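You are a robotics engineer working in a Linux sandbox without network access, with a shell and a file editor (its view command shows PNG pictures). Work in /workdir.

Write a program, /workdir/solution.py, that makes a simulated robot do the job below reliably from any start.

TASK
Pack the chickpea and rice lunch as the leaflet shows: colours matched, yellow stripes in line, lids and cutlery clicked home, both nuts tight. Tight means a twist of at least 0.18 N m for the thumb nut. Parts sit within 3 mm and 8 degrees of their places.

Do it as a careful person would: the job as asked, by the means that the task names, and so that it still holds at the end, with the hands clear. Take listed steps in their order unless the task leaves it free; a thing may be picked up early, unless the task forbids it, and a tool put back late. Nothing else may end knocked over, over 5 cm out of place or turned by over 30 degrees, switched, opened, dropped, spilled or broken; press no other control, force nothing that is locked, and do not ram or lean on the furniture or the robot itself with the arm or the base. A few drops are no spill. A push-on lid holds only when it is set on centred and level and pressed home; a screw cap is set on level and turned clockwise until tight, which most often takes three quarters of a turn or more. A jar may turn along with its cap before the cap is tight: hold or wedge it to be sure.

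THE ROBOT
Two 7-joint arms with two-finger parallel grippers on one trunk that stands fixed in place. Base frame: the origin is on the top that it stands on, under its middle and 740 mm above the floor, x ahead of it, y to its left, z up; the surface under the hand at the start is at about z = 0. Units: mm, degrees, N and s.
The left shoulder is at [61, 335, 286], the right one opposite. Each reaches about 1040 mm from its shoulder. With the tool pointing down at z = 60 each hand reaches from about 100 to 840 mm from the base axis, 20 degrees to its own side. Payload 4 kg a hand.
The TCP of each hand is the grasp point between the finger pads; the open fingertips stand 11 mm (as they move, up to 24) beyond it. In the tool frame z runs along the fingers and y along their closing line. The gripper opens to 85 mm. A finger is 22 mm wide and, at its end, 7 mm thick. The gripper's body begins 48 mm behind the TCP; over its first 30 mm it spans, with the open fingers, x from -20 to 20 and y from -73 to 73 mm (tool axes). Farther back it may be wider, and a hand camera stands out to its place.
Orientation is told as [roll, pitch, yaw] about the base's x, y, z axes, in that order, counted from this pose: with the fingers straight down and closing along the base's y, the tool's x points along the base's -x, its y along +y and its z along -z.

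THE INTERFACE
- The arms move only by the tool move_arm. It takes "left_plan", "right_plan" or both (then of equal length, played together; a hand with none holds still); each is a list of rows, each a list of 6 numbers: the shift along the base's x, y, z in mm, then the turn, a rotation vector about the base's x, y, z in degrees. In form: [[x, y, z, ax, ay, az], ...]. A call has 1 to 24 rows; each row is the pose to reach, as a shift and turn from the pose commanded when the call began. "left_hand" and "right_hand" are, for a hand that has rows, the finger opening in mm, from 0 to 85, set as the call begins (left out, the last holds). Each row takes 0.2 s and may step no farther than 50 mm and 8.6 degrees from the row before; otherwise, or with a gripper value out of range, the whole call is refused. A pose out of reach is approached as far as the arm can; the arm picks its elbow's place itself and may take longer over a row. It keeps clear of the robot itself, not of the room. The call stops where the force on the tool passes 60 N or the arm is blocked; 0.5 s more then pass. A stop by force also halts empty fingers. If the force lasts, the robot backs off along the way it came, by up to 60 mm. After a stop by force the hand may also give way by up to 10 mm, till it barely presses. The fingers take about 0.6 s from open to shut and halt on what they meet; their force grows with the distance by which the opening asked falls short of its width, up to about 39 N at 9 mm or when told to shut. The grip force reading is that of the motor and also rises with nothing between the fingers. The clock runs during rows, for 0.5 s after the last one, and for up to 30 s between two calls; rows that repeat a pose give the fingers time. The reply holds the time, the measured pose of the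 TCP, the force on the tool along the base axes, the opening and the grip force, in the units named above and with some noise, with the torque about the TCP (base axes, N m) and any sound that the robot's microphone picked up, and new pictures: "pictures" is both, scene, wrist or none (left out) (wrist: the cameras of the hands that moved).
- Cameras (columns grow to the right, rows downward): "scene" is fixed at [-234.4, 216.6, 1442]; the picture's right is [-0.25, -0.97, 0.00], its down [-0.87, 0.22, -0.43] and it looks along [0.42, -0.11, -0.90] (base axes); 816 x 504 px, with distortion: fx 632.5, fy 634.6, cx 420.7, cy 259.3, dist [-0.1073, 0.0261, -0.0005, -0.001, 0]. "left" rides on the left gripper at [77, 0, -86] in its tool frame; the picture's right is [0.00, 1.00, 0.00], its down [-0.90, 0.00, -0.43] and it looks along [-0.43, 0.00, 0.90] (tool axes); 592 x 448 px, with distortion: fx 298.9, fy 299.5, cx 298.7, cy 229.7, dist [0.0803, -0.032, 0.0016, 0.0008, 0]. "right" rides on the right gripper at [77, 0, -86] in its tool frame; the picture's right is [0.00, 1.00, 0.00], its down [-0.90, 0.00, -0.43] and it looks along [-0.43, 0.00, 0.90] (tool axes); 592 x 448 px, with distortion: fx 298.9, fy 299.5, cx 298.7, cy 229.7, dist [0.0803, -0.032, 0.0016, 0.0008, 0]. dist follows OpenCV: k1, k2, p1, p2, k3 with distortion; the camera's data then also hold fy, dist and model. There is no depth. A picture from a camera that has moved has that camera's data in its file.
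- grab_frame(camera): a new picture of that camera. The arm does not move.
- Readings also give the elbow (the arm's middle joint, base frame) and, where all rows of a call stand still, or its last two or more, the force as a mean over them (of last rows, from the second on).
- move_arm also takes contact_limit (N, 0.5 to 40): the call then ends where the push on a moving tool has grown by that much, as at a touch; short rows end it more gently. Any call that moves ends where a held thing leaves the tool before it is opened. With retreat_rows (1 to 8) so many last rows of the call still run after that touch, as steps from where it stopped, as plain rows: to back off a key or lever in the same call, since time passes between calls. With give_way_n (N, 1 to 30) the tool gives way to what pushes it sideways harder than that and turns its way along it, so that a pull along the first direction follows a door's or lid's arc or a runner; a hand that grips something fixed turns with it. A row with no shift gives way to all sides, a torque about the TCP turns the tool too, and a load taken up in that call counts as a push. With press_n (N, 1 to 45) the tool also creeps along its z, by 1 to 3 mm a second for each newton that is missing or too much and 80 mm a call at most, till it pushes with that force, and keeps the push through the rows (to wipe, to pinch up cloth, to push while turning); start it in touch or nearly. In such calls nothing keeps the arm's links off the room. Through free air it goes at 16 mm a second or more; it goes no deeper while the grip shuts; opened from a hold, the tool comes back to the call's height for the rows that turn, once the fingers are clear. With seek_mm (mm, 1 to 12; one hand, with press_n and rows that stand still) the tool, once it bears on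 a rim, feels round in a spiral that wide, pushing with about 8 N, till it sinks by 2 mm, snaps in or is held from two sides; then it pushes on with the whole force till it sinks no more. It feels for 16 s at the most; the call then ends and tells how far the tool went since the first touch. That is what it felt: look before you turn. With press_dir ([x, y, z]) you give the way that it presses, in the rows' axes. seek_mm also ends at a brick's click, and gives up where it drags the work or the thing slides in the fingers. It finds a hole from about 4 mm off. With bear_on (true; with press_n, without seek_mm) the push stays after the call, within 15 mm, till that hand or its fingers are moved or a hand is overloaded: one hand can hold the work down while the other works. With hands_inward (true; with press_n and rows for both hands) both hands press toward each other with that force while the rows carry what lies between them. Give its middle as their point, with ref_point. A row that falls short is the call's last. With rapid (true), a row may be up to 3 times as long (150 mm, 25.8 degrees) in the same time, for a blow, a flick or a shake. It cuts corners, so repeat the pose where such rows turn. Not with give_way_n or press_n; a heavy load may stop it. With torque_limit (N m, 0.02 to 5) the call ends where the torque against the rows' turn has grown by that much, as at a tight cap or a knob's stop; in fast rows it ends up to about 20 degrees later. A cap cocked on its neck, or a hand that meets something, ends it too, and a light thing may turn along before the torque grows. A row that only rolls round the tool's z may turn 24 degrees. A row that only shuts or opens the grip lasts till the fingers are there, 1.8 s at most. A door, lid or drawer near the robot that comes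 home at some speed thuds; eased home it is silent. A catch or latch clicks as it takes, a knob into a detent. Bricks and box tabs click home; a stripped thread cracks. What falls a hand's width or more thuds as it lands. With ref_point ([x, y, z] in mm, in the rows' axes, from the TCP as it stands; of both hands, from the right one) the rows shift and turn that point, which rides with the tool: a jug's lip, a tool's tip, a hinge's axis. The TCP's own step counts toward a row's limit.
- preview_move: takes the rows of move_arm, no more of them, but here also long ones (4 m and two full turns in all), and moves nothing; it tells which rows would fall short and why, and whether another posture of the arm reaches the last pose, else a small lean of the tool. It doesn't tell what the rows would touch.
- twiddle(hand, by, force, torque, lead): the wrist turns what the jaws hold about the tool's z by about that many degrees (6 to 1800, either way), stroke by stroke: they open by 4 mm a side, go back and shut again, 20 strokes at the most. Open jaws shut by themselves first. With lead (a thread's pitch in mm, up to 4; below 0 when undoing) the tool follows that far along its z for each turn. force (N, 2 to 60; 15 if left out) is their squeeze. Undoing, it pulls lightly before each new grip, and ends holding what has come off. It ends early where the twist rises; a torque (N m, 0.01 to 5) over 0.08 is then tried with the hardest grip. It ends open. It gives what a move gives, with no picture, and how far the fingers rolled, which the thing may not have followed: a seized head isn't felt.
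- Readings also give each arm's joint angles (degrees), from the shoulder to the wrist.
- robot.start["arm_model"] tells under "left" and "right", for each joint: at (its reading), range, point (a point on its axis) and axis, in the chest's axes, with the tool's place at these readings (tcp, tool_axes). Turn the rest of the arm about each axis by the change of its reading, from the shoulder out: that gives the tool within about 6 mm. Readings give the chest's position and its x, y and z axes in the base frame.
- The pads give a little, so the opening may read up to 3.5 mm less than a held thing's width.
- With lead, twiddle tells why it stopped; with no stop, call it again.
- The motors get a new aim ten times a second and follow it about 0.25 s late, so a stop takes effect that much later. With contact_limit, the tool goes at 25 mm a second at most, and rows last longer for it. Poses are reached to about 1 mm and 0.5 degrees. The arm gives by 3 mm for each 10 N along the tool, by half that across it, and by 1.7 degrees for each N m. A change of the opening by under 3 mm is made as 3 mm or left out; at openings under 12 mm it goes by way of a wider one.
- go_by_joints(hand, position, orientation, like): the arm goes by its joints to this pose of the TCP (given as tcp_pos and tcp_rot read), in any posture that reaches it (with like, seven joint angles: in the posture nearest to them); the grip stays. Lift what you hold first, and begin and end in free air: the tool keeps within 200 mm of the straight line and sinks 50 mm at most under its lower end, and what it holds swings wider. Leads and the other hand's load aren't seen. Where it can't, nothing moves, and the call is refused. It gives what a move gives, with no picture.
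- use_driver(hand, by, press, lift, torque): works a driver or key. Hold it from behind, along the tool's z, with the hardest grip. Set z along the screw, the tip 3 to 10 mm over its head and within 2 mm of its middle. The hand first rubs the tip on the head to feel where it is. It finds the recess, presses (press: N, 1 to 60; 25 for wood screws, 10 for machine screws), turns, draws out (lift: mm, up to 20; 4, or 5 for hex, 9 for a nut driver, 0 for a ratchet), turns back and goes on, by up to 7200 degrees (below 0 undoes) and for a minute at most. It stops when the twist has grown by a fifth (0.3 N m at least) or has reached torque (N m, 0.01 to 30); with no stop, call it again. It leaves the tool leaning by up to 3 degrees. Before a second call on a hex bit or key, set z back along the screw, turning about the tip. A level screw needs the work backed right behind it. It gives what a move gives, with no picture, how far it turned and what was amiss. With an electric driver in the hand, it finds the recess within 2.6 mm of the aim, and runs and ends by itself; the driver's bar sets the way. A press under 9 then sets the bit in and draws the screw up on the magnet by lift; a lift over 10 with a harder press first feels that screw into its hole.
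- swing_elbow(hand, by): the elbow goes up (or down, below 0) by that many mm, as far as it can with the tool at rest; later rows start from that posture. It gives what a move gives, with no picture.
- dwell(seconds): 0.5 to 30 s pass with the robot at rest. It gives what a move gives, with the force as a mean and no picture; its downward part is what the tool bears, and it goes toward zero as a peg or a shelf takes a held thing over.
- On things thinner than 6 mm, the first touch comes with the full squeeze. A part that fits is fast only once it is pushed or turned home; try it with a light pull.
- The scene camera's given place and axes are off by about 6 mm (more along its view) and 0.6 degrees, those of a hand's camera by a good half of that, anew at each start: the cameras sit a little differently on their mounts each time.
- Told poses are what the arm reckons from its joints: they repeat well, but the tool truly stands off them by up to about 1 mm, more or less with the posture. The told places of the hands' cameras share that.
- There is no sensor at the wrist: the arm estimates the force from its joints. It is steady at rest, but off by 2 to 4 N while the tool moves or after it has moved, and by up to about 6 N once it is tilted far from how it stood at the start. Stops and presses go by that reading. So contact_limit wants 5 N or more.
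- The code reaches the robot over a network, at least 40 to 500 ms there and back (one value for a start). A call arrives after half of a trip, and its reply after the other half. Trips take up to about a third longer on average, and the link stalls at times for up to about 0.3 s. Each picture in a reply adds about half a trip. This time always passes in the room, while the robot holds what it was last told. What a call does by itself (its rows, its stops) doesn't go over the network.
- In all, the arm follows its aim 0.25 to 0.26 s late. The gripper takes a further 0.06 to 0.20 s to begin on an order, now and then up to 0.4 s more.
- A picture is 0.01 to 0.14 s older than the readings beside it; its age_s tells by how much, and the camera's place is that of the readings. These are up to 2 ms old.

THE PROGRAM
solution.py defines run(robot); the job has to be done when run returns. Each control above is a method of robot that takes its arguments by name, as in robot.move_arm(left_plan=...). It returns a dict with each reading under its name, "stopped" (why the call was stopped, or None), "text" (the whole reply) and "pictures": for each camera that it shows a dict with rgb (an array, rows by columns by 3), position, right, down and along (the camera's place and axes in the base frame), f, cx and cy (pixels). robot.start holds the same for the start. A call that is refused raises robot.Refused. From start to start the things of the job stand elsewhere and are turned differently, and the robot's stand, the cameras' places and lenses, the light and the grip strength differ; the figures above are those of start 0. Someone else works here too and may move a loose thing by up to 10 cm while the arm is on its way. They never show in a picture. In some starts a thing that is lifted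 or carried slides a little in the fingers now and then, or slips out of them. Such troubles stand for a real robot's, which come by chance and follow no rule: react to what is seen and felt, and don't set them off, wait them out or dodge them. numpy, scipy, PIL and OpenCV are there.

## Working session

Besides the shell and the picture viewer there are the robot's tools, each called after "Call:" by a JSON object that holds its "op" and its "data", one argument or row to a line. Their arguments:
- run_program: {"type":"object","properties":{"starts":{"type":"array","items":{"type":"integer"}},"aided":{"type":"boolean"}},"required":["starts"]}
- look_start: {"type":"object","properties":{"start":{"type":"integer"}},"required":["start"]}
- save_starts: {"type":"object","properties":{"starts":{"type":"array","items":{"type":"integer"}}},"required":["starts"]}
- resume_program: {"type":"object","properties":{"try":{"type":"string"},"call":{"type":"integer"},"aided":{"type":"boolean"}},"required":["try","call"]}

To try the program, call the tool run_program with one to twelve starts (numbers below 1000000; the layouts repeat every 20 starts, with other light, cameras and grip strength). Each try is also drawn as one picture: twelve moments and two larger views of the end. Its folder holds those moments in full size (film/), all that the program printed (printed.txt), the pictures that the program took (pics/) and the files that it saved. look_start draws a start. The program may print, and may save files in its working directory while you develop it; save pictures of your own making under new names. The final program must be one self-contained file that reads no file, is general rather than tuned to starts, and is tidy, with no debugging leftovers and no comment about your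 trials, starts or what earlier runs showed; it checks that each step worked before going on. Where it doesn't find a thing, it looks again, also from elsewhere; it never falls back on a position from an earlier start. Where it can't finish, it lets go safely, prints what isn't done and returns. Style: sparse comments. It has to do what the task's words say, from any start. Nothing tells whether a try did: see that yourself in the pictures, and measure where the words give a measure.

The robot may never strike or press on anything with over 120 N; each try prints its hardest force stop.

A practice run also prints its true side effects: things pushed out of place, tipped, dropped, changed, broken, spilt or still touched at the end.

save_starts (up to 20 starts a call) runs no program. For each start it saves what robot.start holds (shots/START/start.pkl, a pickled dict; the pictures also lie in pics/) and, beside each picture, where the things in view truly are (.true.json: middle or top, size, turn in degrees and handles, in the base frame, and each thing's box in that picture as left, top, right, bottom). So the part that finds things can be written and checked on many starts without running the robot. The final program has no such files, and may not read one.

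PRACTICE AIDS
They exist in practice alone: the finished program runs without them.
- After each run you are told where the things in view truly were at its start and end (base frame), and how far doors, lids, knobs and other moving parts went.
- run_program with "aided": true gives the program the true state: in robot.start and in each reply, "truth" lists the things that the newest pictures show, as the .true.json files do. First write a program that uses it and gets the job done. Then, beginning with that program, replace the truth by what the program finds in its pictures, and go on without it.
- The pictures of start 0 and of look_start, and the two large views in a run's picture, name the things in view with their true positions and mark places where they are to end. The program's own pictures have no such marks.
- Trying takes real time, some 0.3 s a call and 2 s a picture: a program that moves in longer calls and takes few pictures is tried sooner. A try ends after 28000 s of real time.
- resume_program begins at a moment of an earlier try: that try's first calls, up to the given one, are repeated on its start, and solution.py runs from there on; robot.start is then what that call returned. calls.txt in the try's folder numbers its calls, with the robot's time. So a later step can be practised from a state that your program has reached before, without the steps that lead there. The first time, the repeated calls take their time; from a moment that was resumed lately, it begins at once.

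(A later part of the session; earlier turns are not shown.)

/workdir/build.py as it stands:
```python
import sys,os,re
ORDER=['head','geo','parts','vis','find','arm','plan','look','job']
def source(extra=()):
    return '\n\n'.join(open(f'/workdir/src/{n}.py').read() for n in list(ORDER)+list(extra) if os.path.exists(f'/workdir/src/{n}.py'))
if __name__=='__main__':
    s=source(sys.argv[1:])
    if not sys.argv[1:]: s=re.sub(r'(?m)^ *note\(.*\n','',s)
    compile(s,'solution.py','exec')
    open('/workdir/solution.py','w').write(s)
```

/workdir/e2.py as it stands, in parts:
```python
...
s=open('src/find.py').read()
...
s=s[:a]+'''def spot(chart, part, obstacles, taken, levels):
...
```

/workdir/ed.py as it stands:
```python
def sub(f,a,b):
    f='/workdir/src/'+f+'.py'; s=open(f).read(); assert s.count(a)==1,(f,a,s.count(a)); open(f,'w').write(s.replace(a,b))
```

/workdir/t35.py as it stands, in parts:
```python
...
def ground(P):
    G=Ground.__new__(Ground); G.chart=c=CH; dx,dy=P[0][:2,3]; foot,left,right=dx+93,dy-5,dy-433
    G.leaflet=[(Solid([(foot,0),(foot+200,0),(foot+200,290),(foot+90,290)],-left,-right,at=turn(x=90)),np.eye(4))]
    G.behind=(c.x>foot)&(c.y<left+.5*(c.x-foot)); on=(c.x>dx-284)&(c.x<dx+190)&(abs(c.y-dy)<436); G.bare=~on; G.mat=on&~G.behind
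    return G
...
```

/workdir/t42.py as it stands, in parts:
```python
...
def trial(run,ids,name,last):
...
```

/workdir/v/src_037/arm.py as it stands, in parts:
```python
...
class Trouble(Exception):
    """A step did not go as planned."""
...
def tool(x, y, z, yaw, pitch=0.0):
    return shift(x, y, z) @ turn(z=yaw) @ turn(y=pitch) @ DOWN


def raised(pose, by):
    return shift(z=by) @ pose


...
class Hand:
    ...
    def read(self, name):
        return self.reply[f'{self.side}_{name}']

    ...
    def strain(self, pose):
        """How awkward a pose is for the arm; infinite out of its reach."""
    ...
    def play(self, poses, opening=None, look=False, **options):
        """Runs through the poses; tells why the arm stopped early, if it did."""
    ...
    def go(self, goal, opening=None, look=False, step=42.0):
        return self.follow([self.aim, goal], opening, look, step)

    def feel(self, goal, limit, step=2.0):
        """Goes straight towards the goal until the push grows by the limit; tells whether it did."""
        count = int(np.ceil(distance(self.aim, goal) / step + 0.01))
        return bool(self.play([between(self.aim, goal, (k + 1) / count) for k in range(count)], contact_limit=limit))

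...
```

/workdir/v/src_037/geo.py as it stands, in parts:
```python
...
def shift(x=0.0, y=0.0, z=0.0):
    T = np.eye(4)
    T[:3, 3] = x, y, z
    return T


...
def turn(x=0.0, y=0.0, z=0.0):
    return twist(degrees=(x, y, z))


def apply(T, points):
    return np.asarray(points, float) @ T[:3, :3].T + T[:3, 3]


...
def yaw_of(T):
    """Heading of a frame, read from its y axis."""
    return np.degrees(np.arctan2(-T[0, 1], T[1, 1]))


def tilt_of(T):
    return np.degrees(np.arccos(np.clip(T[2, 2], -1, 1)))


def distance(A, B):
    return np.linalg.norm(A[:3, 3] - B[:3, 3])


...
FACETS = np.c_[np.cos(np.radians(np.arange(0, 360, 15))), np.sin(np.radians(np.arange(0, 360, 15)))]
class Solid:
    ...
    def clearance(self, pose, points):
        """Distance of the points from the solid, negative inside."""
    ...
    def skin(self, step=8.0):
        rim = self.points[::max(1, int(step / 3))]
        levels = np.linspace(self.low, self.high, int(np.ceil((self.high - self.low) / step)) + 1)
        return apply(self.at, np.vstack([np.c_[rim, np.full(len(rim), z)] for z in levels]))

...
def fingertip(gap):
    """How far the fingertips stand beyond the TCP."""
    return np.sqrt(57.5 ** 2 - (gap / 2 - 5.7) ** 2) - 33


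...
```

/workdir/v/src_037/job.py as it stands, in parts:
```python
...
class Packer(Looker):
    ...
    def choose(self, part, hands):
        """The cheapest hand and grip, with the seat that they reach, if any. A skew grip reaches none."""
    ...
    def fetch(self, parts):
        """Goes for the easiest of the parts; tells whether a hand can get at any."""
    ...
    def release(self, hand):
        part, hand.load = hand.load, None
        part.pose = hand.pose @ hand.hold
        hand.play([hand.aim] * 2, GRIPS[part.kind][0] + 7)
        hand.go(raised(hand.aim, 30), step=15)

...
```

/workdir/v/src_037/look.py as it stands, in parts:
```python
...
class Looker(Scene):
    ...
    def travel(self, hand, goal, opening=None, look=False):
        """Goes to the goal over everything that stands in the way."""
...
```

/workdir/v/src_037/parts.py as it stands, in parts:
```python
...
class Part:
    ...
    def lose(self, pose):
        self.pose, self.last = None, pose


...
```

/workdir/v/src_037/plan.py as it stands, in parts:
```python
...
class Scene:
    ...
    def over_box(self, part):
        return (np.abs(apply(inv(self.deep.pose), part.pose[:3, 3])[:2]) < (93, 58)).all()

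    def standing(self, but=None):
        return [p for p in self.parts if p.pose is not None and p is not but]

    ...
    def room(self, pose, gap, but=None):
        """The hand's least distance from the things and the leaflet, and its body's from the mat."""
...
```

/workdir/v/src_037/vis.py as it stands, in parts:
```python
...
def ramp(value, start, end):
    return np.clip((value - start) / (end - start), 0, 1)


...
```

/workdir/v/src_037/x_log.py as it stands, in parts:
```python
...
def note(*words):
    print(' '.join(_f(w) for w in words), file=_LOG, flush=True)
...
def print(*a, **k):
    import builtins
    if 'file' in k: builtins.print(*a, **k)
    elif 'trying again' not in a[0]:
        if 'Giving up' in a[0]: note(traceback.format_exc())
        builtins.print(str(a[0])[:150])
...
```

```bash
cd /workdir; for s in 3 8 10; do echo "######## $s"; grep -E '^#####|TIPPED|FLIP|located|TROUBLE|trouble|^=====|^blocked|^met|make room|gone|put down|RESULT' runs/037_start$s/log.txt | awk '/##### JOB/{j=1} j||/#####|located/' | cut -c1-140 | awk '{k=substr($0,1,26); c[k]++; if (c[k]<=3) print}' | head -70; done
```

```text
######## 3
##### PART nut side
located nut (1.00 0.00 0.00) [553.0 346.7 4.5 y148.3 t0.4]
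##### PART blue cap down
located blue cap (0.00 0.00 1.00) [340.9 -47.6 5.4 y-0.7 t3.9]
##### PART white lid down
located white lid (0.00 0.00 1.00) [305.4 285.3 6.1 y87.9 t3.7]
##### JOB ['tub']
===== white tub 2.29 left [0.0 -21.0 47.8 y90.0 t0.0] 0.00 True
##### DROP white tub [435.3 202.1 167.2 y90.0 t24.9]
TROUBLE dropped on purpose
located white tub (0.00 -1.00 0.00) [443.5 148.1 16.0 y88.9 t2.4]
make room white tub ['yellow pot', 'fork']
===== yellow pot 8.19 left [0.0 0.0 34.9 y180.0 t0.0] 0.00 False
put down yellow pot [454.8 375.0 41.1 y-60.0 t0.0]
make room white tub ['fork']
===== fork 8.43 right [-23.0 0.0 27.0 y-0.0 t0.0] 0.00 False
put down fork [329.8 149.2 32.1 y-90.0 t0.1]
make room white tub ['fork']
===== fork 8.00 right [-23.0 0.0 26.3 y-0.0 t0.0] 0.00 False
put down fork [354.6 124.8 32.3 y-90.4 t0.2]
make room white tub ['fork']
===== fork 8.21 right [-23.0 0.0 26.3 y-0.0 t0.0] 0.00 False
TROUBLE the fork is not between the fingers
located fork (0.00 0.00 1.00) [391.0 9.1 5.4 y-95.1 t1.2]
make room white tub []
located white tub (0.00 -1.00 0.00) [440.3 148.1 15.5 y89.0 t5.8]
===== fork 8.11 left [-23.0 0.0 26.5 y180.0 t0.0] 0.00 False
put down fork [355.3 122.3 32.8 y89.9 t0.0]
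===== fork 8.21 left [-23.0 0.0 26.3 y180.0 t0.0] 0.00 False
put down fork [355.3 122.4 32.3 y89.9 t0.0]
===== fork 8.22 left [-23.0 0.0 26.3 y180.0 t0.0] 0.00 False
put down fork [355.3 122.7 32.6 y90.1 t0.0]
===== fork 8.22 left [-23.0 0.0 26.3 y180.0 t0.0] 0.00 False
put down fork [355.3 122.8 32.1 y90.1 t0.0]
===== fork 8.23 left [-23.0 0.0 26.3 y180.0 t0.0] 0.00 False
put down fork [355.3 122.9 31.8 y89.9 t0.1]
===== fork 8.22 left [-23.0 0.0 26.3 y180.0 t0.0] 0.00 False
put down fork [355.3 122.9 31.9 y89.9 t0.1]
put down fork [355.3 122.1 32.0 y90.0 t0.1]
put down fork [355.3 122.1 32.4 y90.1 t0.0]
===== fork 8.21 left [-23.0 0.0 26.3 y180.0 t0.0] 0.00 False
put down fork [355.3 122.6 32.0 y90.4 t0.0]
===== fork 8.21 left [-23.0 0.0 26.3 y180.0 t0.0] 0.00 False
put down fork [355.3 122.7 32.1 y90.2 t0.1]
put down fork [355.3 121.9 31.9 y89.9 t0.1]
put down fork [355.3 122.2 33.0 y90.5 t0.0]
put down fork [355.3 122.4 32.2 y89.9 t0.0]
put down fork [355.3 123.0 32.7 y89.9 t0.1]
######## 8
##### PART red tub down
located red tub (0.00 0.00 -1.00) [354.6 450.2 2.6 y89.8 t0.7]
##### PART nut side
located nut (0.00 0.00 1.00) [623.9 320.0 4.2 y-0.2 t1.6]
##### PART yellow pot down
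located yellow pot (0.00 0.00 -1.00) [456.4 0.6 4.2 y-2.4 t1.7]
##### JOB ['pot']
===== red tub 0.06 left [-40.0 0.0 31.9 y180.0 t55.0] 0.00 False
put down red tub [338.4 495.9 94.9 y149.8 t34.7]
===== red tub 1.17 left [8.9 -0.0 89.0 y180.0 t35.0] 0.00 False
put down red tub [354.6 410.5 38.2 y-90.1 t55.0]
===== white tub 2.06 left [0.0 -21.0 47.8 y90.0 t0.0] 0.00 True
RESULT white tub [0.0 0.3 0.0 y0.0 t0.0] 0.70
===== red tub 2.28 left [0.0 21.0 47.8 y90.0 t0.0] 0.00 True
RESULT red tub [0.1 0.1 -0.0 y-0.2 t0.0] 0.79
===== white lid 5.15 right [-0.0 -18.5 25.3 y-90.0 t10.0] 0.00 True
RESULT white lid [0.1 -0.5 -0.0 y-0.1 t0.0] 0.92
===== red lid 6.65 left [-0.0 -4.7 24.8 y90.0 t30.0] 0.00 True
RESULT red lid [-0.0 -0.4 -0.0 y-0.0 t0.0] 0.79
===== shallow 0.00 left [0.0 56.8 44.3 y-0.0 t0.0] 0.00 True
RESULT shallow [0.0 0.0 0.0 y-0.0 t0.0] 0.81
===== blue pot 0.28 left [0.0 0.0 34.9 y75.0 t0.0] 0.00 True
##### DROP blue pot [484.8 246.1 175.9 y76.3 t25.1]
TROUBLE dropped on purpose
located blue pot (0.00 0.00 -1.00) [508.2 258.3 72.6 y-1.0 t3.8]
make room blue pot []
located blue pot (0.00 0.00 1.00) [505.6 258.6 68.6 y-1.7 t8.8]
make room blue pot []
located blue pot (0.00 0.00 1.00) [505.6 252.3 78.3 y1.7 t23.9]
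make room blue pot []
######## 10
##### PART red lid down
located red lid (0.00 0.00 1.00) [380.2 525.9 4.4 y59.7 t4.2]
##### PART nut down
located nut (0.00 0.00 1.00) [179.4 313.3 1.5 y-0.3 t1.7]
##### PART blue cap down
located blue cap (0.00 0.00 1.00) [277.2 35.3 4.5 y0.5 t5.7]
##### JOB ['cap']
===== white tub 2.26 left [0.0 21.0 47.8 y90.0 t0.0] 0.00 True
RESULT white tub [0.4 -0.3 -0.0 y-0.1 t0.0] 0.80
===== red tub 5.81 left [0.0 -7.1 46.5 y-90.0 t20.0] 0.00 True
RESULT red tub [-0.1 -0.0 -0.0 y0.0 t0.0] 0.82
===== white lid 3.69 left [0.0 -21.0 21.8 y90.0 t0.0] 0.00 True
RESULT white lid [0.3 0.4 -0.0 y-0.2 t0.0] 0.85
===== red lid 4.42 left [0.0 21.0 23.7 y90.0 t0.0] 0.00 True
FLIP red lid (0.00 0.00 -1.00)
put down red lid [371.6 489.2 99.1 y-60.4 t34.9]
===== red lid 0.00 left [16.3 -0.0 93.5 y180.0 t35.0] 0.00 False
put down red lid [379.8 483.1 28.5 y-89.9 t55.2]
===== red lid 2.03 left [0.0 21.0 21.7 y90.0 t0.0] 0.00 True
RESULT red lid [0.3 -0.4 -0.0 y0.0 t0.0] 0.86
===== shallow 0.00 left [0.0 56.8 44.3 y180.0 t0.0] 0.00 True
RESULT shallow [0.0 0.0 0.0 y-0.0 t0.0] 0.80
===== yellow pot 0.28 left [0.0 0.0 34.9 y30.0 t0.0] 0.00 True
RESULT yellow pot [-0.1 -0.6 -0.0 y-0.0 t0.0] 0.83
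===== orange pot 0.35 left [0.0 0.0 34.9 y-0.0 t0.0] 0.00 True
RESULT orange pot [-0.3 0.0 -0.0 y-0.0 t0.0] 0.92
===== green pot 0.83 right [0.0 0.0 34.9 y-0.0 t0.0] 0.00 True
RESULT green pot [0.9 0.3 -0.0 y0.0 t0.0] 0.68
===== blue pot 1.50 right [3.4 2.0 34.6 y-150.0 t10.0] 0.00 True
RESULT blue pot [0.3 -0.3 0.0 y0.0 t0.0] 0.78
===== green cap 0.54 right [0.0 0.0 24.7 y120.0 t0.0] 0.00 True
##### DROP green cap [453.9 127.9 175.3 y57.3 t24.9]
TROUBLE dropped on purpose
located green cap (0.00 0.00 1.00) [505.6 158.5 71.1 y-0.8 t4.3]
make room green cap []
located green cap (0.00 0.00 1.00) [506.1 158.3 69.8 y0.8 t2.1]
make room green cap []
located green cap (0.00 0.00 1.00) [506.2 157.2 71.1 y0.7 t2.7]
make room green cap []
===== green cap 0.74 right [0.0 0.0 24.2 y165.0 t0.0] 0.00 True
FLIP green cap (0.00 0.00 -1.00)
put down green cap [334.5 -71.8 35.7 y-150.0 t11.9]
===== green cap 0.01 right [-13.4 0.0 23.7 y180.0 t55.0] 0.00 False
TROUBLE the green cap is not where it was
===== green cap 0.38 right [0.0 0.0 24.2 y120.0 t0.0] 0.00 True
FLIP green cap (0.00 0.00 -1.00)
TROUBLE the green cap is not where it was
===== green cap 0.39 right [0.0 0.0 24.2 y-135.0 t0.0] 0.00 True
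TROUBLE the grip missed the green cap
===== green cap 0.38 right [0.0 0.0 24.2 y-60.0 t0.0] 0.00 True
FLIP green cap (0.00 0.00 -1.00)
put down green cap [464.3 365.9 38.4 y-149.9 t55.2]
===== green cap 0.20 left [17.7 -0.0 34.6 y180.0 t35.0] 0.00 False
FLIP green cap (1.00 -0.00 0.00)
TROUBLE the green cap is not where it was
===== green cap 0.43 left [0.0 0.0 24.6 y-120.0 t0.0] 0.00 True
===== orange cap 0.50 left [0.0 0.0 24.2 y-0.0 t0.0] 0.00 True
RESULT orange cap [-0.4 0.0 -0.0 y-0.0 t0.0] 0.66
===== green cap 0.30 left [0.0 0.0 24.2 y120.0 t0.0] 0.00 True
===== green cap 0.67 left [0.0 0.0 25.3 y-75.0 t0.0] 0.00 True
===== green cap 0.83 left [0.0 0.0 25.8 y-120.0 t0.0] 0.00 True
===== green cap 0.50 left [0.0 0.0 24.2 y150.0 t0.0] 0.00 True
===== green cap 0.70 left [0.0 0.0 25.4 y-150.0 t0.0] 0.00 True
TROUBLE the left arm cannot get there
===== green cap 0.53 left [0.0 0.0 24.9 y120.0 t0.0] 0.00 True
===== green cap 0.50 left [0.0 0.0 24.2 y165.0 t0.0] 0.00 True
===== green cap 0.65 left [0.0 0.0 25.3 y-105.0 t0.0] 0.00 True
===== green cap 0.50 left [0.0 0.0 24.2 y150.0 t0.0] 0.00 True
===== green cap 0.43 left [0.0 0.0 24.6 y-90.0 t0.0] 0.00 True
===== green cap 0.76 left [0.0 0.0 25.6 y150.0 t0.0] 0.00 True
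```

```bash
cd /workdir && python3 - <<'E'
from ed import sub
sub('job',"""        \"\"\"Takes a neighbour away from a part that no hand can get at, or else has the part looked at anew.\"\"\"
        self.failures = []
        near = [p for p in self.standing(part) if p not in self.packed
                and distance(p.pose, part.pose) < p.radius + part.radius + 30]
        note('make room', part.name, [p.name for p in near])
        if near and self.fetch(near):
            self.set_aside = True
        else:
            part.lose(part.pose)
""","""        \"\"\"Takes a neighbour away from a part that no hand can get at, or else drags the part out and looks anew.\"\"\"
        self.failures, skin = [], apply(part.pose, part.skin)
        near = [p for p in self.standing(part) if p not in self.packed and p.solids[0].clearance(p.pose, skin).min() < 45]
        note('make room', part.name, [p.name for p in near])
        if near and not self.over_box(part) and self.fetch(near):
            self.set_aside = True
            return
        if part in self.searches and not self.choose(part, self.hands).hand:
            self.drag(part)
        part.lose(part.pose)

    def drag(self, part):
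        \"\"\"Draws a part towards free room, with the shut fingertips on top of it.\"\"\"
        rim = apply(part.pose, part.skin[part.skin[:, 2] > part.height / 2])
        walls = self.fixtures + [(p.solids[0], p.pose) for p in self.standing(part)]
        way = max((shift(*20 * out) for out in FACETS),
                  key=lambda way: min(solid.clearance(at, apply(way, rim)).min() for solid, at in walls))
        top = apply(raised(part.pose, fingertip(0)), (0, 0, part.height))
        hand, pose = min(product(self.hands, (tool(*top, yaw) for yaw in range(0, 360, 30))),
                         key=lambda pair: pair[0].strain(pair[1]) + 8 * ramp(self.room(pair[1], 0, part), 8, 0))
        note('drag', part.name, part.pose, way, hand.side, pose, self.room(pose, 0, part))
        if hand.strain(pose) < np.inf:
            self.travel(hand, raised(pose, 70), 0)
            hand.go(raised(pose, 15), step=15)
            if hand.feel(raised(pose, -15), 6):
                hand.feel(raised(way @ hand.aim, -3), 14)
            note('dragged', hand.pose, hand.read('force'))
            hand.go(raised(hand.aim, 60), step=15)
""")
sub('job',"""        if not max(width / 2, width - 4 - 5 * part.tipped) < hand.read('finger_gap') < width + 4 + tilt_of(skew) / 6:
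""","""        narrowest = max(width / 2, width - (9 if part.tipped and part.kind == 'tub' else 4))
        if not narrowest < hand.read('finger_gap') < width + 4 + tilt_of(skew) / 6:
""")
E
cat > src/x_drop.py <<'E'
_P4 = Packer
class Packer(_P4):
    def pack(s):
        s.r = r = np.random.default_rng(int(abs(s.robot.start['left_tcp_pos'][1]) * 10) + 5)
        s.drops = ['tub', 'pot', 'pot', 'cap', 'cap'] + [str(r.choice(['lid', 'nut']))]
        s.hard = 0
        super().pack()
    def tighten_both(s): raise Trouble('enough')
    def run_down(s, hand, seat):
        s.release(hand); raise SystemError('enough')
    def check_hold(s, hand, view):
        part = hand.load
        if part.kind in s.drops and s.r.uniform() < 0.6:
            s.drops.remove(part.kind)
            hand.go(shift(*s.r.normal(0, 12, 2), 10) @ hand.aim @ turn(y=s.r.uniform(-20, 20)))
            hand.load = None; part.lose(hand.pose @ hand.hold); hand.play([hand.aim] * 3, 85)
            note('##### DROP', part.name, part.last)
            raise Trouble('dropped on purpose')
        return super().check_hold(hand, view)
E
python3 build.py x_log x_drop; grep -h '^grip' runs/03[4-7]_*/log.txt | awk '{k=($2=="nut"||$2=="fork"||$2=="spoon"||$2=="cover"||$2=="shallow")?$2:$3; v=(k==$2)?$3:$4; if(!(k in mn)||v<mn[k])mn[k]=v; if(v>mx[k])mx[k]=v; n[k]++} END{for(k in n)print k,n[k],mn[k],mx[k]}'; grep -h '^grip nut' runs/03[5-7]_*/log.txt | awk '{print $3}' | sort -n | head -8 | tr '\n' ' '
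cat > t51.py <<'E'
from t42 import *
import re
for run,name in (('037_start3','white tub'),('037_start8','blue pot'),('037_start10','green cap'),('036_start1','white tub'),('036_start9','blue pot')):
    L=open(f'runs/{run}/log.txt').read().split('\n')
    i=[k for k,l in enumerate(L) if l.startswith('make room '+name)][0 if '10' in run else -1]
    k=int([l for l in L[:i] if l.startswith('  view')][-1].split()[1])
    J,V,part=trial(run,[k-1,k],name,(473,160,100))
    if part.pose is None: continue
    J.fixtures+=J.ground.leaflet
    rim = apply(part.pose, part.skin[part.skin[:, 2] > part.height / 2])
    walls = J.fixtures + [(p.solids[0], p.pose) for p in J.standing(part)]
    f=lambda way: min(solid.clearance(at, apply(way, rim)).min() for solid, at in walls)
    way = max((shift(*20 * out) for out in FACETS), key=f)
    top = apply(raised(part.pose, fingertip(0)), (0, 0, part.height))
    hand, pose = min(product(J.hands, (tool(*top, yaw) for yaw in range(0, 360, 30))), key=lambda pair: pair[0].strain(pair[1]) + 8 * ramp(J.room(pair[1], 0, part), 8, 0))
    t=time.time(); c0=J.choose(part,J.hands).cost; t=time.time()-t; part.pose=way@part.pose
    print('  way',way[:2,3],f(np.eye(4)),f(way),hand.side,yaw_of(pose),J.room(pose,0,part),c0,J.choose(part,J.hands).cost,t)
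E
export OMP_NUM_THREADS=1 OPENBLAS_NUM_THREADS=1; python3 t51.py | grep -v offer
```

```text
shallow 26 2.70 2.90
cap 117 37.30 43.80
tub 161 45.90 53.60
nut 76 0.00 27.30
lid 71 57.00 58.10
pot 150 37.10 38.40
spoon 13 13.90 14.40
cover 21 11.90 12.10
fork 30 13.90 14.80
0.00 24.70 24.80 24.80 24.80 24.80 24.80 24.80 Traceback (most recent call last):
  File "/workdir/t51.py", line 7, in <module>
    J,V,part=trial(run,[k-1,k],name,(473,160,100))
             ~~~~~^^^^^^^^^^^^^^^^^^^^^^^^^^^^^^^^
  File "/workdir/t42.py", line 12, in trial
    J,V=state(run,ids[0]); part=[p for p in J.parts if p.name==name and p.pose is None][0]; part.last=shift(*last)
                                ~~~~~~~~~~~~~~~~~~~~~~~~~~~~~~~~~~~~~~~~~~~~~~~~~~~~~~~^^^
IndexError: list index out of range
```

```bash
cd /workdir && sed -i 's/part=\[p for p in J.parts if p.name==name and p.pose is None\]\[0\]; part.last=shift(\*last)/part=sorted([p for p in J.parts if p.name==name and p not in J.packed],key=lambda p:p.pose is not None)[0]; part.lose(shift(*last))/' t42.py && sed -i "s/k=int(\[l for l in L\[:i\] if l.startswith('  view')\]\[-1\].split()\[1\])/i=max(j for j in range(i) if L[j].startswith('located')); k=int([l for l in L[:i] if l.startswith('  view')][-1].split()[1])/" t51.py; export OMP_NUM_THREADS=1 OPENBLAS_NUM_THREADS=1; python3 t51.py | grep -v offer
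```

```text
037_start3 [65, 66] white tub (array([ 0., -1.,  0.]), array([440.3 , 148.15,  15.47]), np.float64(89.02024067555244), np.float64(5.768784274289977)) 4.5
  way [20.  0.] 2.0123878571236617 22.012387092446097 left 59.99999999999999 18.62249622185569 inf 5.475067690312706 0.2651200294494629
037_start8 [187, 188] blue pot None 2.0
037_start10 [124, 125] green cap (array([0., 0., 1.]), array([505.58, 158.46,  71.13]), np.float64(-0.8240879223685268), np.float64(4.304503332913832)) 3.1
  way [-19.32   5.18] 0.6672850422822223 4.210391565239789 left 90.0 9.936651346382874 inf 3.7375911785201485 2.481632709503174
036_start1 [136, 137] white tub (array([ 0., -1.,  0.]), array([387.9 , 232.02,   4.18]), np.float64(91.23665752464628), np.float64(0.4368968810397036)) 1.6
  way [-20.   0.] 3.477764085308756 23.47775078778936 left 59.99999999999999 15.121824874570057 inf 0.40843587176688945 0.2687106132507324
036_start9 [223, 224] blue pot (array([0., 0., 1.]), array([503.02, 229.79,  73.04]), np.float64(-1.3144222179452338), np.float64(3.718149414888736)) 2.5
  way [ -5.18 -19.32] -0.03852922735853204 11.602503568607672 left 59.99999999999999 8.409540967867747 inf 1.4621246159276047 1.7109298706054688
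```

```bash
cd /workdir && python3 build.py x_log x_drop && mkdir -p v/src_038 && cp src/*.py v/src_038/
```

```text
(no output)
```

Call:
{"op": "run_program", "data": {
  "starts": [4,6,13,14,15,16,17,19]
}}

```text
start 4: the program ran to its end; ended at 2482 s after 1258 calls; force stops 0; side effects: none; picture: runs/038_start4/film.png
truly, at the start (base frame, mm): deep lunch tier middle [464.0, 151.0, 70.0], turned -89.0 degrees; rice tub middle [300.0, 574.0, 29.0], turned 36.0 degrees; chickpea tub middle [351.0, 459.0, 29.0], turned 86.0 degrees; shallow lunch tier middle [497.0, 420.0, 28.0], turned -101.0 degrees; cilantro pot middle [344.0, -186.0, 21.0], turned 10.0 degrees; lemon pot middle [389.0, -39.0, 21.0], turned -71.0 degrees; yogurt pot middle [335.0, -103.0, 21.0], turned 116.0 degrees; chili pot middle [192.0, -18.0, 21.0], turned -4.0 degrees; lunch box cover middle [466.0, -212.0, 24.0], turned -97.0 degrees; rice tub lid middle [187.0, 306.0, 12.0], turned -35.0 degrees; chickpea tub lid middle [327.0, 327.0, 12.0], turned -129.0 degrees; green pot cap middle [182.0, -171.0, 11.0], turned -45.0 degrees; yellow pot cap middle [276.0, -302.0, 10.0], turned 75.0 degrees; blue pot cap middle [254.0, -86.0, 12.0], turned -89.0 degrees; orange pot cap middle [180.0, 54.0, 11.0], turned 70.0 degrees; lunch spoon middle [213.0, 155.0, 12.0], turned -31.0 degrees
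truly, at the end (base frame, mm): deep lunch tier middle [464.0, 151.0, 70.0], turned -90.0 degrees; shallow lunch tier middle [465.0, 151.0, 90.0], turned -90.0 degrees; lunch box cover middle [465.0, 152.0, 130.0], turned -90.0 degrees; lunch spoon middle [213.0, 155.0, 12.0], turned -31.0 degrees; lunch fork middle [306.0, 129.0, 12.0], turned -89.0 degrees; thumb nut middle [558.0, 223.0, 14.0], turned 73.0 degrees; thumb nut middle [464.0, 45.0, 133.0], turned -56.0 degrees; brown carton left wall middle [115.0, -807.0, 9.0], turned to 2.0 degrees (shut 90.0, open 0.0); brown carton left bottom flap middle [25.0, -807.0, 9.0], turned to 0.0 degrees (shut 90.0, open 0.0); address label middle [220.0, -592.0, 75.0], turned -90.0 degrees; brown carton front bottom flap middle [21.0, -843.0, 2.0], turned to 0.0 degrees (shut 90.0, open 0.0); brown carton left top flap middle [205.0, -807.0, 9.0], turned to 0.0 degrees (shut 90.0, open 0.0); chickpea carton middle [48.0, -643.0, 21.0], turned 0.0 degrees; brown carton front top flap middle [209.0, -843.0, 2.0], turned to 0.0 degrees (shut 90.0, open 0.0); label feeder middle [246.0, -593.0, 38.0], turned -90.0 degrees; brown carton back wall middle [115.0, -1012.0, 12.0], turned to 178.0 degrees (shut 90.0, open 0.0)
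truly, parts that move: brown carton left wall turns from 90 (shut) to 0 (open) degrees: 2 at the start, 2 to 2 on the way, 2 at the end; brown carton left bottom flap turns from 90 (shut) to 0 (open) degrees: 0 at the start, 0 to 0 on the way, 0 at the end; brown carton front bottom flap turns from 90 (shut) to 0 (open) degrees: 0 at the start, 0 to 0 on the way, 0 at the end; brown carton left top flap turns from 90 (shut) to 0 (open) degrees: 0 at the start, 0 to 0 on the way, 0 at the end; brown carton front top flap turns from 90 (shut) to 0 (open) degrees: 0 at the start, 0 to 0 on the way, 0 at the end; brown carton back wall turns from 90 (shut) to 0 (open) degrees: 178 at the start, 178 to 178 on the way, 178 at the end
Giving up: enough.
Not done: the spoon is not packed; the fork is not packed; the nut is not packed; the nut is not packed.

start 6: the program ran to its end; ended at 972 s after 514 calls; force stops 0; side effects: none; picture: runs/038_start6/film.png
truly, at the start (base frame, mm): deep lunch tier middle [415.0, 217.0, 70.0], turned -90.0 degrees; rice tub middle [227.0, 659.0, 29.0], turned 19.0 degrees; chickpea tub middle [249.0, 518.0, 29.0], turned -88.0 degrees; shallow lunch tier middle [463.0, 485.0, 28.0], turned 19.0 degrees; cilantro pot middle [152.0, -253.0, 15.0], turned -8.0 degrees; lemon pot middle [147.0, 2.0, 21.0], turned 77.0 degrees; yogurt pot middle [288.0, -73.0, 21.0], turned -11.0 degrees; chili pot middle [280.0, -15.0, 21.0], turned -90.0 degrees; lunch box cover middle [414.0, -83.0, 24.0], turned -90.0 degrees; rice tub lid middle [248.0, 343.0, 12.0], turned -92.0 degrees; chickpea tub lid middle [248.0, 431.0, 12.0], turned -92.0 degrees; green pot cap middle [216.0, -13.0, 12.0], turned -125.0 degrees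; yellow pot cap middle [137.0, -158.0, 12.0], turned 69.0 degrees; blue pot cap middle [141.0, 212.0, 12.0], turned 166.0 degrees; orange pot cap middle [256.0, 92.0, 12.0], turned 22.0 degrees; lunch spoon middle [196.0, 199.0, 12.0], turned -90.0 degrees
truly, at the end (base frame, mm): deep lunch tier middle [415.0, 217.0, 70.0], turned -90.0 degrees; rice tub middle [219.0, 299.0, 39.0], turned -92.0 degrees; chickpea tub middle [415.0, 175.0, 33.0], turned 90.0 degrees; shallow lunch tier middle [463.0, 485.0, 28.0], turned 19.0 degrees; cilantro pot middle [152.0, -253.0, 15.0], turned -8.0 degrees; lemon pot middle [147.0, 2.0, 21.0], turned 77.0 degrees; yogurt pot middle [288.0, -73.0, 21.0], turned -11.0 degrees; chili pot middle [280.0, -15.0, 21.0], turned -90.0 degrees; lunch box cover middle [414.0, -83.0, 24.0], turned -90.0 degrees; rice tub lid middle [248.0, 343.0, 12.0], turned -92.0 degrees; chickpea tub lid middle [248.0, 431.0, 12.0], turned -92.0 degrees; green pot cap middle [216.0, -13.0, 12.0], turned -125.0 degrees; yellow pot cap middle [137.0, -158.0, 12.0], turned 69.0 degrees; blue pot cap middle [306.0, 251.0, 12.0], turned -9.0 degrees; orange pot cap middle [256.0, 92.0, 12.0], turned 22.0 degrees; lunch spoon middle [380.0, 50.0, 12.0], turned -150.0 degrees
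Giving up: the white tub could not be packed.
Not done: the shallow is not packed; the cover is not packed; the white lid is not packed; the red lid is not packed; the white tub is not packed; the

start 13: the program ran to its end; ended at 2487 s after 1204 calls; force stops 0; side effects: none; picture: runs/038_start13/film.png
truly, at the start (base frame, mm): deep lunch tier middle [473.0, 160.0, 70.0], turned -90.0 degrees; rice tub middle [328.0, 602.0, 29.0], turned 53.0 degrees; chickpea tub middle [305.0, 460.0, 29.0], turned -88.0 degrees; shallow lunch tier middle [547.0, 458.0, 28.0], turned 7.0 degrees; cilantro pot middle [281.0, 34.0, 21.0], turned 36.0 degrees; lemon pot middle [343.0, -148.0, 21.0], turned -58.0 degrees; yogurt pot middle [173.0, -190.0, 18.0], turned -143.0 degrees; chili pot middle [375.0, -69.0, 21.0], turned -136.0 degrees; lunch box cover middle [475.0, -140.0, 24.0], turned -90.0 degrees; rice tub lid middle [179.0, 227.0, 11.0], turned -87.0 degrees; chickpea tub lid middle [305.0, 373.0, 12.0], turned -92.0 degrees; green pot cap middle [192.0, -64.0, 12.0], turned 47.0 degrees; yellow pot cap middle [463.0, -304.0, 6.0], turned -7.0 degrees; blue pot cap middle [313.0, -297.0, 9.0], turned -103.0 degrees; orange pot cap middle [231.0, -267.0, 12.0], turned -21.0 degrees; lunch spoon middle [182.0, 58.0, 9.0], turned -93.0 degrees
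truly, at the end (base frame, mm): deep lunch tier middle [473.0, 160.0, 70.0], turned -90.0 degrees; shallow lunch tier middle [474.0, 160.0, 90.0], turned -90.0 degrees; lunch box cover middle [474.0, 160.0, 130.0], turned -90.0 degrees; lunch spoon middle [172.0, 57.0, 6.0], turned -85.0 degrees; lunch fork middle [319.0, 187.0, 12.0], turned -17.0 degrees; thumb nut middle [626.0, 389.0, 19.0], turned 3.0 degrees; thumb nut middle [473.0, 54.0, 133.0], turned -80.0 degrees; brown carton left wall middle [115.0, -807.0, 9.0], turned to 2.0 degrees (shut 90.0, open 0.0); brown carton left bottom flap middle [25.0, -807.0, 9.0], turned to 0.0 degrees (shut 90.0, open 0.0); address label middle [220.0, -592.0, 75.0], turned -90.0 degrees; brown carton front bottom flap middle [21.0, -843.0, 2.0], turned to 0.0 degrees (shut 90.0, open 0.0); brown carton left top flap middle [205.0, -807.0, 9.0], turned to 0.0 degrees (shut 90.0, open 0.0); chickpea carton middle [48.0, -643.0, 21.0], turned 0.0 degrees; brown carton front top flap middle [209.0, -843.0, 2.0], turned to 0.0 degrees (shut 90.0, open 0.0); label feeder middle [246.0, -592.0, 38.0], turned -90.0 degrees; brown carton back wall middle [115.0, -1012.0, 12.0], turned to 178.0 degrees (shut 90.0, open 0.0)
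truly, parts that move: brown carton left wall turns from 90 (shut) to 0 (open) degrees: 2 at the start, 2 to 2 on the way, 2 at the end; brown carton left bottom flap turns from 90 (shut) to 0 (open) degrees: 0 at the start, 0 to 0 on the way, 0 at the end; brown carton front bottom flap turns from 90 (shut) to 0 (open) degrees: 0 at the start, 0 to 0 on the way, 0 at the end; brown carton left top flap turns from 90 (shut) to 0 (open) degrees: 0 at the start, 0 to 0 on the way, 0 at the end; brown carton front top flap turns from 90 (shut) to 0 (open) degrees: 0 at the start, 0 to 0 on the way, 0 at the end; brown carton back wall turns from 90 (shut) to 0 (open) degrees: 178 at the start, 178 to 178 on the way, 178 at the end
Giving up: enough.
Not done: the spoon is not packed; the fork is not packed; the nut is not packed; the nut is not packed.

start 14: the program ran to its end; ended at 1723 s after 741 calls; force stops 0; side effects: none; picture: runs/038_start14/film.png
truly, at the start (base frame, mm): deep lunch tier middle [473.0, 160.0, 70.0], turned -90.0 degrees; rice tub middle [236.0, 559.0, 29.0], turned -35.0 degrees; chickpea tub middle [305.0, 460.0, 29.0], turned -88.0 degrees; shallow lunch tier middle [495.0, 427.0, 28.0], turned -55.0 degrees; cilantro pot middle [184.0, -125.0, 20.0], turned 49.0 degrees; lemon pot middle [207.0, 104.0, 21.0], turned -1.0 degrees; yogurt pot middle [255.0, -204.0, 21.0], turned 137.0 degrees; chili pot middle [474.0, -71.0, 21.0], turned 41.0 degrees; lunch box cover middle [446.0, -247.0, 24.0], turned 75.0 degrees; rice tub lid middle [187.0, 249.0, 11.0], turned -13.0 degrees; chickpea tub lid middle [305.0, 373.0, 12.0], turned -92.0 degrees; green pot cap middle [187.0, -262.0, 10.0], turned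 -81.0 degrees; yellow pot cap middle [194.0, -7.0, 12.0], turned -160.0 degrees; blue pot cap middle [381.0, -18.0, 12.0], turned -120.0 degrees; orange pot cap middle [301.0, -293.0, 9.0], turned 133.0 degrees; lunch spoon middle [255.0, 246.0, 12.0], turned -91.0 degrees
truly, at the end (base frame, mm): deep lunch tier middle [473.0, 160.0, 70.0], turned -90.0 degrees; shallow lunch tier middle [474.0, 159.0, 90.0], turned -90.0 degrees; cilantro pot middle [448.0, 205.0, 87.0], turned 61.0 degrees; lemon pot middle [448.0, 115.0, 87.0], turned -10.0 degrees; yogurt pot middle [500.0, 204.0, 87.0], turned -21.0 degrees; chili pot middle [500.0, 114.0, 87.0], turned 70.0 degrees; lunch box cover middle [446.0, -247.0, 24.0], turned 75.0 degrees; green pot cap middle [187.0, -262.0, 10.0], turned -81.0 degrees; yellow pot cap middle [491.0, 80.0, 93.0], turned 180.0 degrees; blue pot cap middle [381.0, -18.0, 12.0], turned -120.0 degrees; orange pot cap middle [301.0, -293.0, 9.0], turned 133.0 degrees; lunch spoon middle [255.0, 246.0, 12.0], turned -91.0 degrees; lunch fork middle [315.0, 141.0, 12.0], turned -90.0 degrees; thumb nut middle [182.0, 345.0, 10.0], turned 27.0 degrees; thumb nut middle [339.0, 303.0, 14.0], turned -21.0 degrees; leaflet middle [-168.0, 878.0, 363.0], turned -180.0 degrees
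Giving up: the orange cap could not be packed.
Not done: the cover is not packed; the orange cap is not packed; the blue cap is not packed; the yellow cap is not packed; the green cap is not packed

start 15: the program ran to its end; ended at 2120 s after 867 calls; force stops 0; side effects: none; picture: runs/038_start15/film.png
truly, at the start (base frame, mm): deep lunch tier middle [473.0, 60.0, 70.0], turned -90.0 degrees; rice tub middle [355.0, 444.0, 29.0], turned -164.0 degrees; chickpea tub middle [186.0, 138.0, 29.0], turned -170.0 degrees; shallow lunch tier middle [475.0, 360.0, 28.0], turned -90.0 degrees; cilantro pot middle [373.0, -270.0, 21.0], turned 8.0 degrees; lemon pot middle [292.0, -390.0, 19.0], turned -171.0 degrees; yogurt pot middle [368.0, -370.0, 21.0], turned -150.0 degrees; chili pot middle [194.0, -394.0, 18.0], turned 97.0 degrees; lunch box cover middle [475.0, -240.0, 24.0], turned -90.0 degrees; rice tub lid middle [338.0, 176.0, 12.0], turned -70.0 degrees; chickpea tub lid middle [305.0, 273.0, 12.0], turned -92.0 degrees; green pot cap middle [193.0, -76.0, 12.0], turned -87.0 degrees; yellow pot cap middle [175.0, -260.0, 9.0], turned 5.0 degrees; blue pot cap middle [268.0, -160.0, 12.0], turned -125.0 degrees; orange pot cap middle [186.0, -183.0, 11.0], turned 109.0 degrees; lunch spoon middle [319.0, 20.0, 12.0], turned 173.0 degrees
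truly, at the end (base frame, mm): deep lunch tier middle [473.0, 60.0, 70.0], turned -90.0 degrees; rice tub middle [474.0, 102.0, 33.0], turned -90.0 degrees; shallow lunch tier middle [475.0, 360.0, 28.0], turned -90.0 degrees; cilantro pot middle [373.0, -270.0, 21.0], turned 8.0 degrees; lemon pot middle [292.0, -390.0, 19.0], turned -171.0 degrees; yogurt pot middle [368.0, -370.0, 21.0], turned -150.0 degrees; chili pot middle [194.0, -394.0, 18.0], turned 97.0 degrees; lunch box cover middle [475.0, -240.0, 24.0], turned -90.0 degrees; rice tub lid middle [305.0, 174.0, 12.0], turned 150.0 degrees; chickpea tub lid middle [474.0, 18.0, 54.0], turned 89.0 degrees; green pot cap middle [193.0, -76.0, 12.0], turned -87.0 degrees; yellow pot cap middle [175.0, -260.0, 9.0], turned 5.0 degrees; blue pot cap middle [268.0, -160.0, 12.0], turned -125.0 degrees; orange pot cap middle [186.0, -183.0, 11.0], turned 109.0 degrees; lunch spoon middle [319.0, 20.0, 12.0], turned 173.0 degrees; lunch fork middle [573.0, 258.0, 12.0], turned -96.0 degrees
Giving up: the white lid could not be packed.
Not done: the shallow is not packed; the cover is not packed; the white lid is not packed; the orange cap is not packed; the blue cap is not packed; t

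start 16: the program ran to its end; ended at 1736 s after 840 calls; force stops 0; side effects: none; picture: runs/038_start16/film.png
truly, at the start (base frame, mm): deep lunch tier middle [473.0, 110.0, 70.0], turned -90.0 degrees; rice tub middle [401.0, 562.0, 28.0], turned 40.0 degrees; chickpea tub middle [184.0, 411.0, 28.0], turned 153.0 degrees; shallow lunch tier middle [501.0, 362.0, 28.0], turned -42.0 degrees; cilantro pot middle [350.0, -233.0, 21.0], turned -15.0 degrees; lemon pot middle [375.0, -3.0, 21.0], turned -70.0 degrees; yogurt pot middle [193.0, -169.0, 21.0], turned -84.0 degrees; chili pot middle [369.0, 156.0, 21.0], turned -109.0 degrees; lunch box cover middle [475.0, -190.0, 24.0], turned -90.0 degrees; rice tub lid middle [305.0, 235.0, 12.0], turned -92.0 degrees; chickpea tub lid middle [305.0, 323.0, 12.0], turned -92.0 degrees; green pot cap middle [370.0, 85.0, 12.0], turned -153.0 degrees; yellow pot cap middle [238.0, -337.0, 10.0], turned 58.0 degrees; blue pot cap middle [187.0, 103.0, 11.0], turned -59.0 degrees; orange pot cap middle [260.0, -201.0, 12.0], turned -90.0 degrees; lunch spoon middle [309.0, -102.0, 12.0], turned -124.0 degrees
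truly, at the end (base frame, mm): deep lunch tier middle [473.0, 110.0, 70.0], turned -90.0 degrees; shallow lunch tier middle [474.0, 110.0, 90.0], turned -90.0 degrees; cilantro pot middle [448.0, 156.0, 87.0], turned 163.0 degrees; lemon pot middle [448.0, 64.0, 87.0], turned 40.0 degrees; yogurt pot middle [501.0, 155.0, 87.0], turned 14.0 degrees; lunch box cover middle [474.0, 110.0, 130.0], turned -90.0 degrees; green pot cap middle [448.0, 156.0, 100.0], turned 177.0 degrees; yellow pot cap middle [448.0, 64.0, 100.0], turned -167.0 degrees; blue pot cap middle [501.0, 155.0, 100.0], turned 138.0 degrees; orange pot cap middle [500.0, 64.0, 100.0], turned -35.0 degrees; lunch spoon middle [309.0, -102.0, 12.0], turned -124.0 degrees; lunch fork middle [191.0, -58.0, 12.0], turned -108.0 degrees; thumb nut middle [473.0, 4.0, 133.0], turned -24.0 degrees; leaflet middle [-189.0, 833.0, 363.0], turned -179.0 degrees; address label middle [220.0, -642.0, 75.0], turned -90.0 degrees; chickpea carton middle [48.0, -692.0, 21.0], turned 0.0 degrees
Giving up: enough.
Not done: the spoon is not packed; the fork is not packed; the nut is not packed; the nut is not packed.

start 17: the program ran to its end; ended at 950 s after 403 calls; force stops 0; side effects: none; picture: runs/038_start17/film.png
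truly, at the start (base frame, mm): deep lunch tier middle [463.0, 182.0, 70.0], turned -88.0 degrees; rice tub middle [267.0, 606.0, 29.0], turned -4.0 degrees; chickpea tub middle [287.0, 477.0, 29.0], turned -86.0 degrees; shallow lunch tier middle [463.0, 520.0, 28.0], turned 90.0 degrees; cilantro pot middle [358.0, -200.0, 21.0], turned 16.0 degrees; lemon pot middle [239.0, 102.0, 21.0], turned -30.0 degrees; yogurt pot middle [414.0, -304.0, 15.0], turned 140.0 degrees; chili pot middle [178.0, -55.0, 19.0], turned 79.0 degrees; lunch box cover middle [473.0, -118.0, 24.0], turned -88.0 degrees; rice tub lid middle [292.0, 302.0, 12.0], turned -90.0 degrees; chickpea tub lid middle [290.0, 390.0, 12.0], turned -90.0 degrees; green pot cap middle [255.0, 21.0, 12.0], turned -88.0 degrees; yellow pot cap middle [271.0, -243.0, 12.0], turned 25.0 degrees; blue pot cap middle [251.0, -139.0, 12.0], turned -1.0 degrees; orange pot cap middle [323.0, -51.0, 12.0], turned -113.0 degrees; lunch spoon middle [189.0, 188.0, 12.0], turned -144.0 degrees
truly, at the end (base frame, mm): deep lunch tier middle [464.0, 183.0, 70.0], turned -88.0 degrees; rice tub middle [463.0, 225.0, 33.0], turned 91.0 degrees; chickpea tub middle [466.0, 142.0, 33.0], turned -88.0 degrees; shallow lunch tier middle [463.0, 520.0, 28.0], turned 90.0 degrees; cilantro pot middle [358.0, -200.0, 21.0], turned 16.0 degrees; lemon pot middle [239.0, 102.0, 21.0], turned -30.0 degrees; yogurt pot middle [414.0, -304.0, 15.0], turned 140.0 degrees; chili pot middle [178.0, -55.0, 19.0], turned 79.0 degrees; lunch box cover middle [473.0, -118.0, 24.0], turned -88.0 degrees; rice tub lid middle [463.0, 225.0, 54.0], turned -89.0 degrees; chickpea tub lid middle [393.0, 151.0, 54.0], turned -88.0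 degrees; green pot cap middle [255.0, 21.0, 12.0], turned -88.0 degrees; yellow pot cap middle [271.0, -243.0, 12.0], turned 25.0 degrees; blue pot cap middle [251.0, -139.0, 12.0], turned -1.0 degrees; orange pot cap middle [323.0, -51.0, 12.0], turned -113.0 degrees; lunch spoon middle [189.0, 188.0, 12.0], turned -144.0 degrees
Giving up: the left arm did not get through.
Not done: the shallow is not packed; the cover is not packed; the red lid is not packed; the orange cap is not packed; the blue cap is not packed; the

start 19: the program ran to its end; ended at 2098 s after 1019 calls; force stops 0; side effects: none; picture: runs/038_start19/film.png
truly, at the start (base frame, mm): deep lunch tier middle [468.0, 100.0, 70.0], turned -90.0 degrees; rice tub middle [341.0, 503.0, 29.0], turned -136.0 degrees; chickpea tub middle [172.0, 501.0, 28.0], turned -162.0 degrees; shallow lunch tier middle [540.0, 391.0, 28.0], turned 46.0 degrees; cilantro pot middle [192.0, -48.0, 21.0], turned -46.0 degrees; lemon pot middle [261.0, -196.0, 21.0], turned 137.0 degrees; yogurt pot middle [181.0, -170.0, 20.0], turned 1.0 degrees; chili pot middle [344.0, -286.0, 21.0], turned 130.0 degrees; lunch box cover middle [473.0, -200.0, 24.0], turned -90.0 degrees; rice tub lid middle [304.0, 187.0, 12.0], turned 168.0 degrees; chickpea tub lid middle [179.0, 184.0, 11.0], turned 3.0 degrees; green pot cap middle [180.0, -394.0, 6.0], turned 94.0 degrees; yellow pot cap middle [270.0, -276.0, 12.0], turned 55.0 degrees; blue pot cap middle [293.0, -70.0, 12.0], turned 115.0 degrees; orange pot cap middle [331.0, -203.0, 12.0], turned 95.0 degrees; lunch spoon middle [210.0, 52.0, 12.0], turned 19.0 degrees
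truly, at the end (base frame, mm): deep lunch tier middle [461.0, 109.0, 70.0], turned -84.0 degrees; shallow lunch tier middle [462.0, 109.0, 90.0], turned -84.0 degrees; cilantro pot middle [431.0, 151.0, 87.0], turned -176.0 degrees; lemon pot middle [306.0, 175.0, 21.0], turned -124.0 degrees; yogurt pot middle [181.0, -170.0, 20.0], turned 1.0 degrees; chili pot middle [492.0, 67.0, 87.0], turned 163.0 degrees; lunch box cover middle [473.0, -200.0, 24.0], turned -90.0 degrees; green pot cap middle [180.0, -394.0, 6.0], turned 94.0 degrees; yellow pot cap middle [270.0, -276.0, 12.0], turned 55.0 degrees; blue pot cap middle [293.0, -70.0, 12.0], turned 115.0 degrees; orange pot cap middle [331.0, -203.0, 12.0], turned 95.0 degrees; lunch spoon middle [210.0, 52.0, 12.0], turned 19.0 degrees; lunch fork middle [246.0, 322.0, 12.0], turned 11.0 degrees; thumb nut middle [567.0, 208.0, 14.0], turned -142.0 degrees; thumb nut middle [356.0, 327.0, 14.0], turned -116.0 degrees; leaflet middle [-154.0, 774.0, 363.0], turned -180.0 degrees
Giving up: the blue pot could not be packed.
Not done: the cover is not packed; the orange cap is not packed; the blue cap is not packed; the yellow cap is not packed; the green cap is not packed
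```

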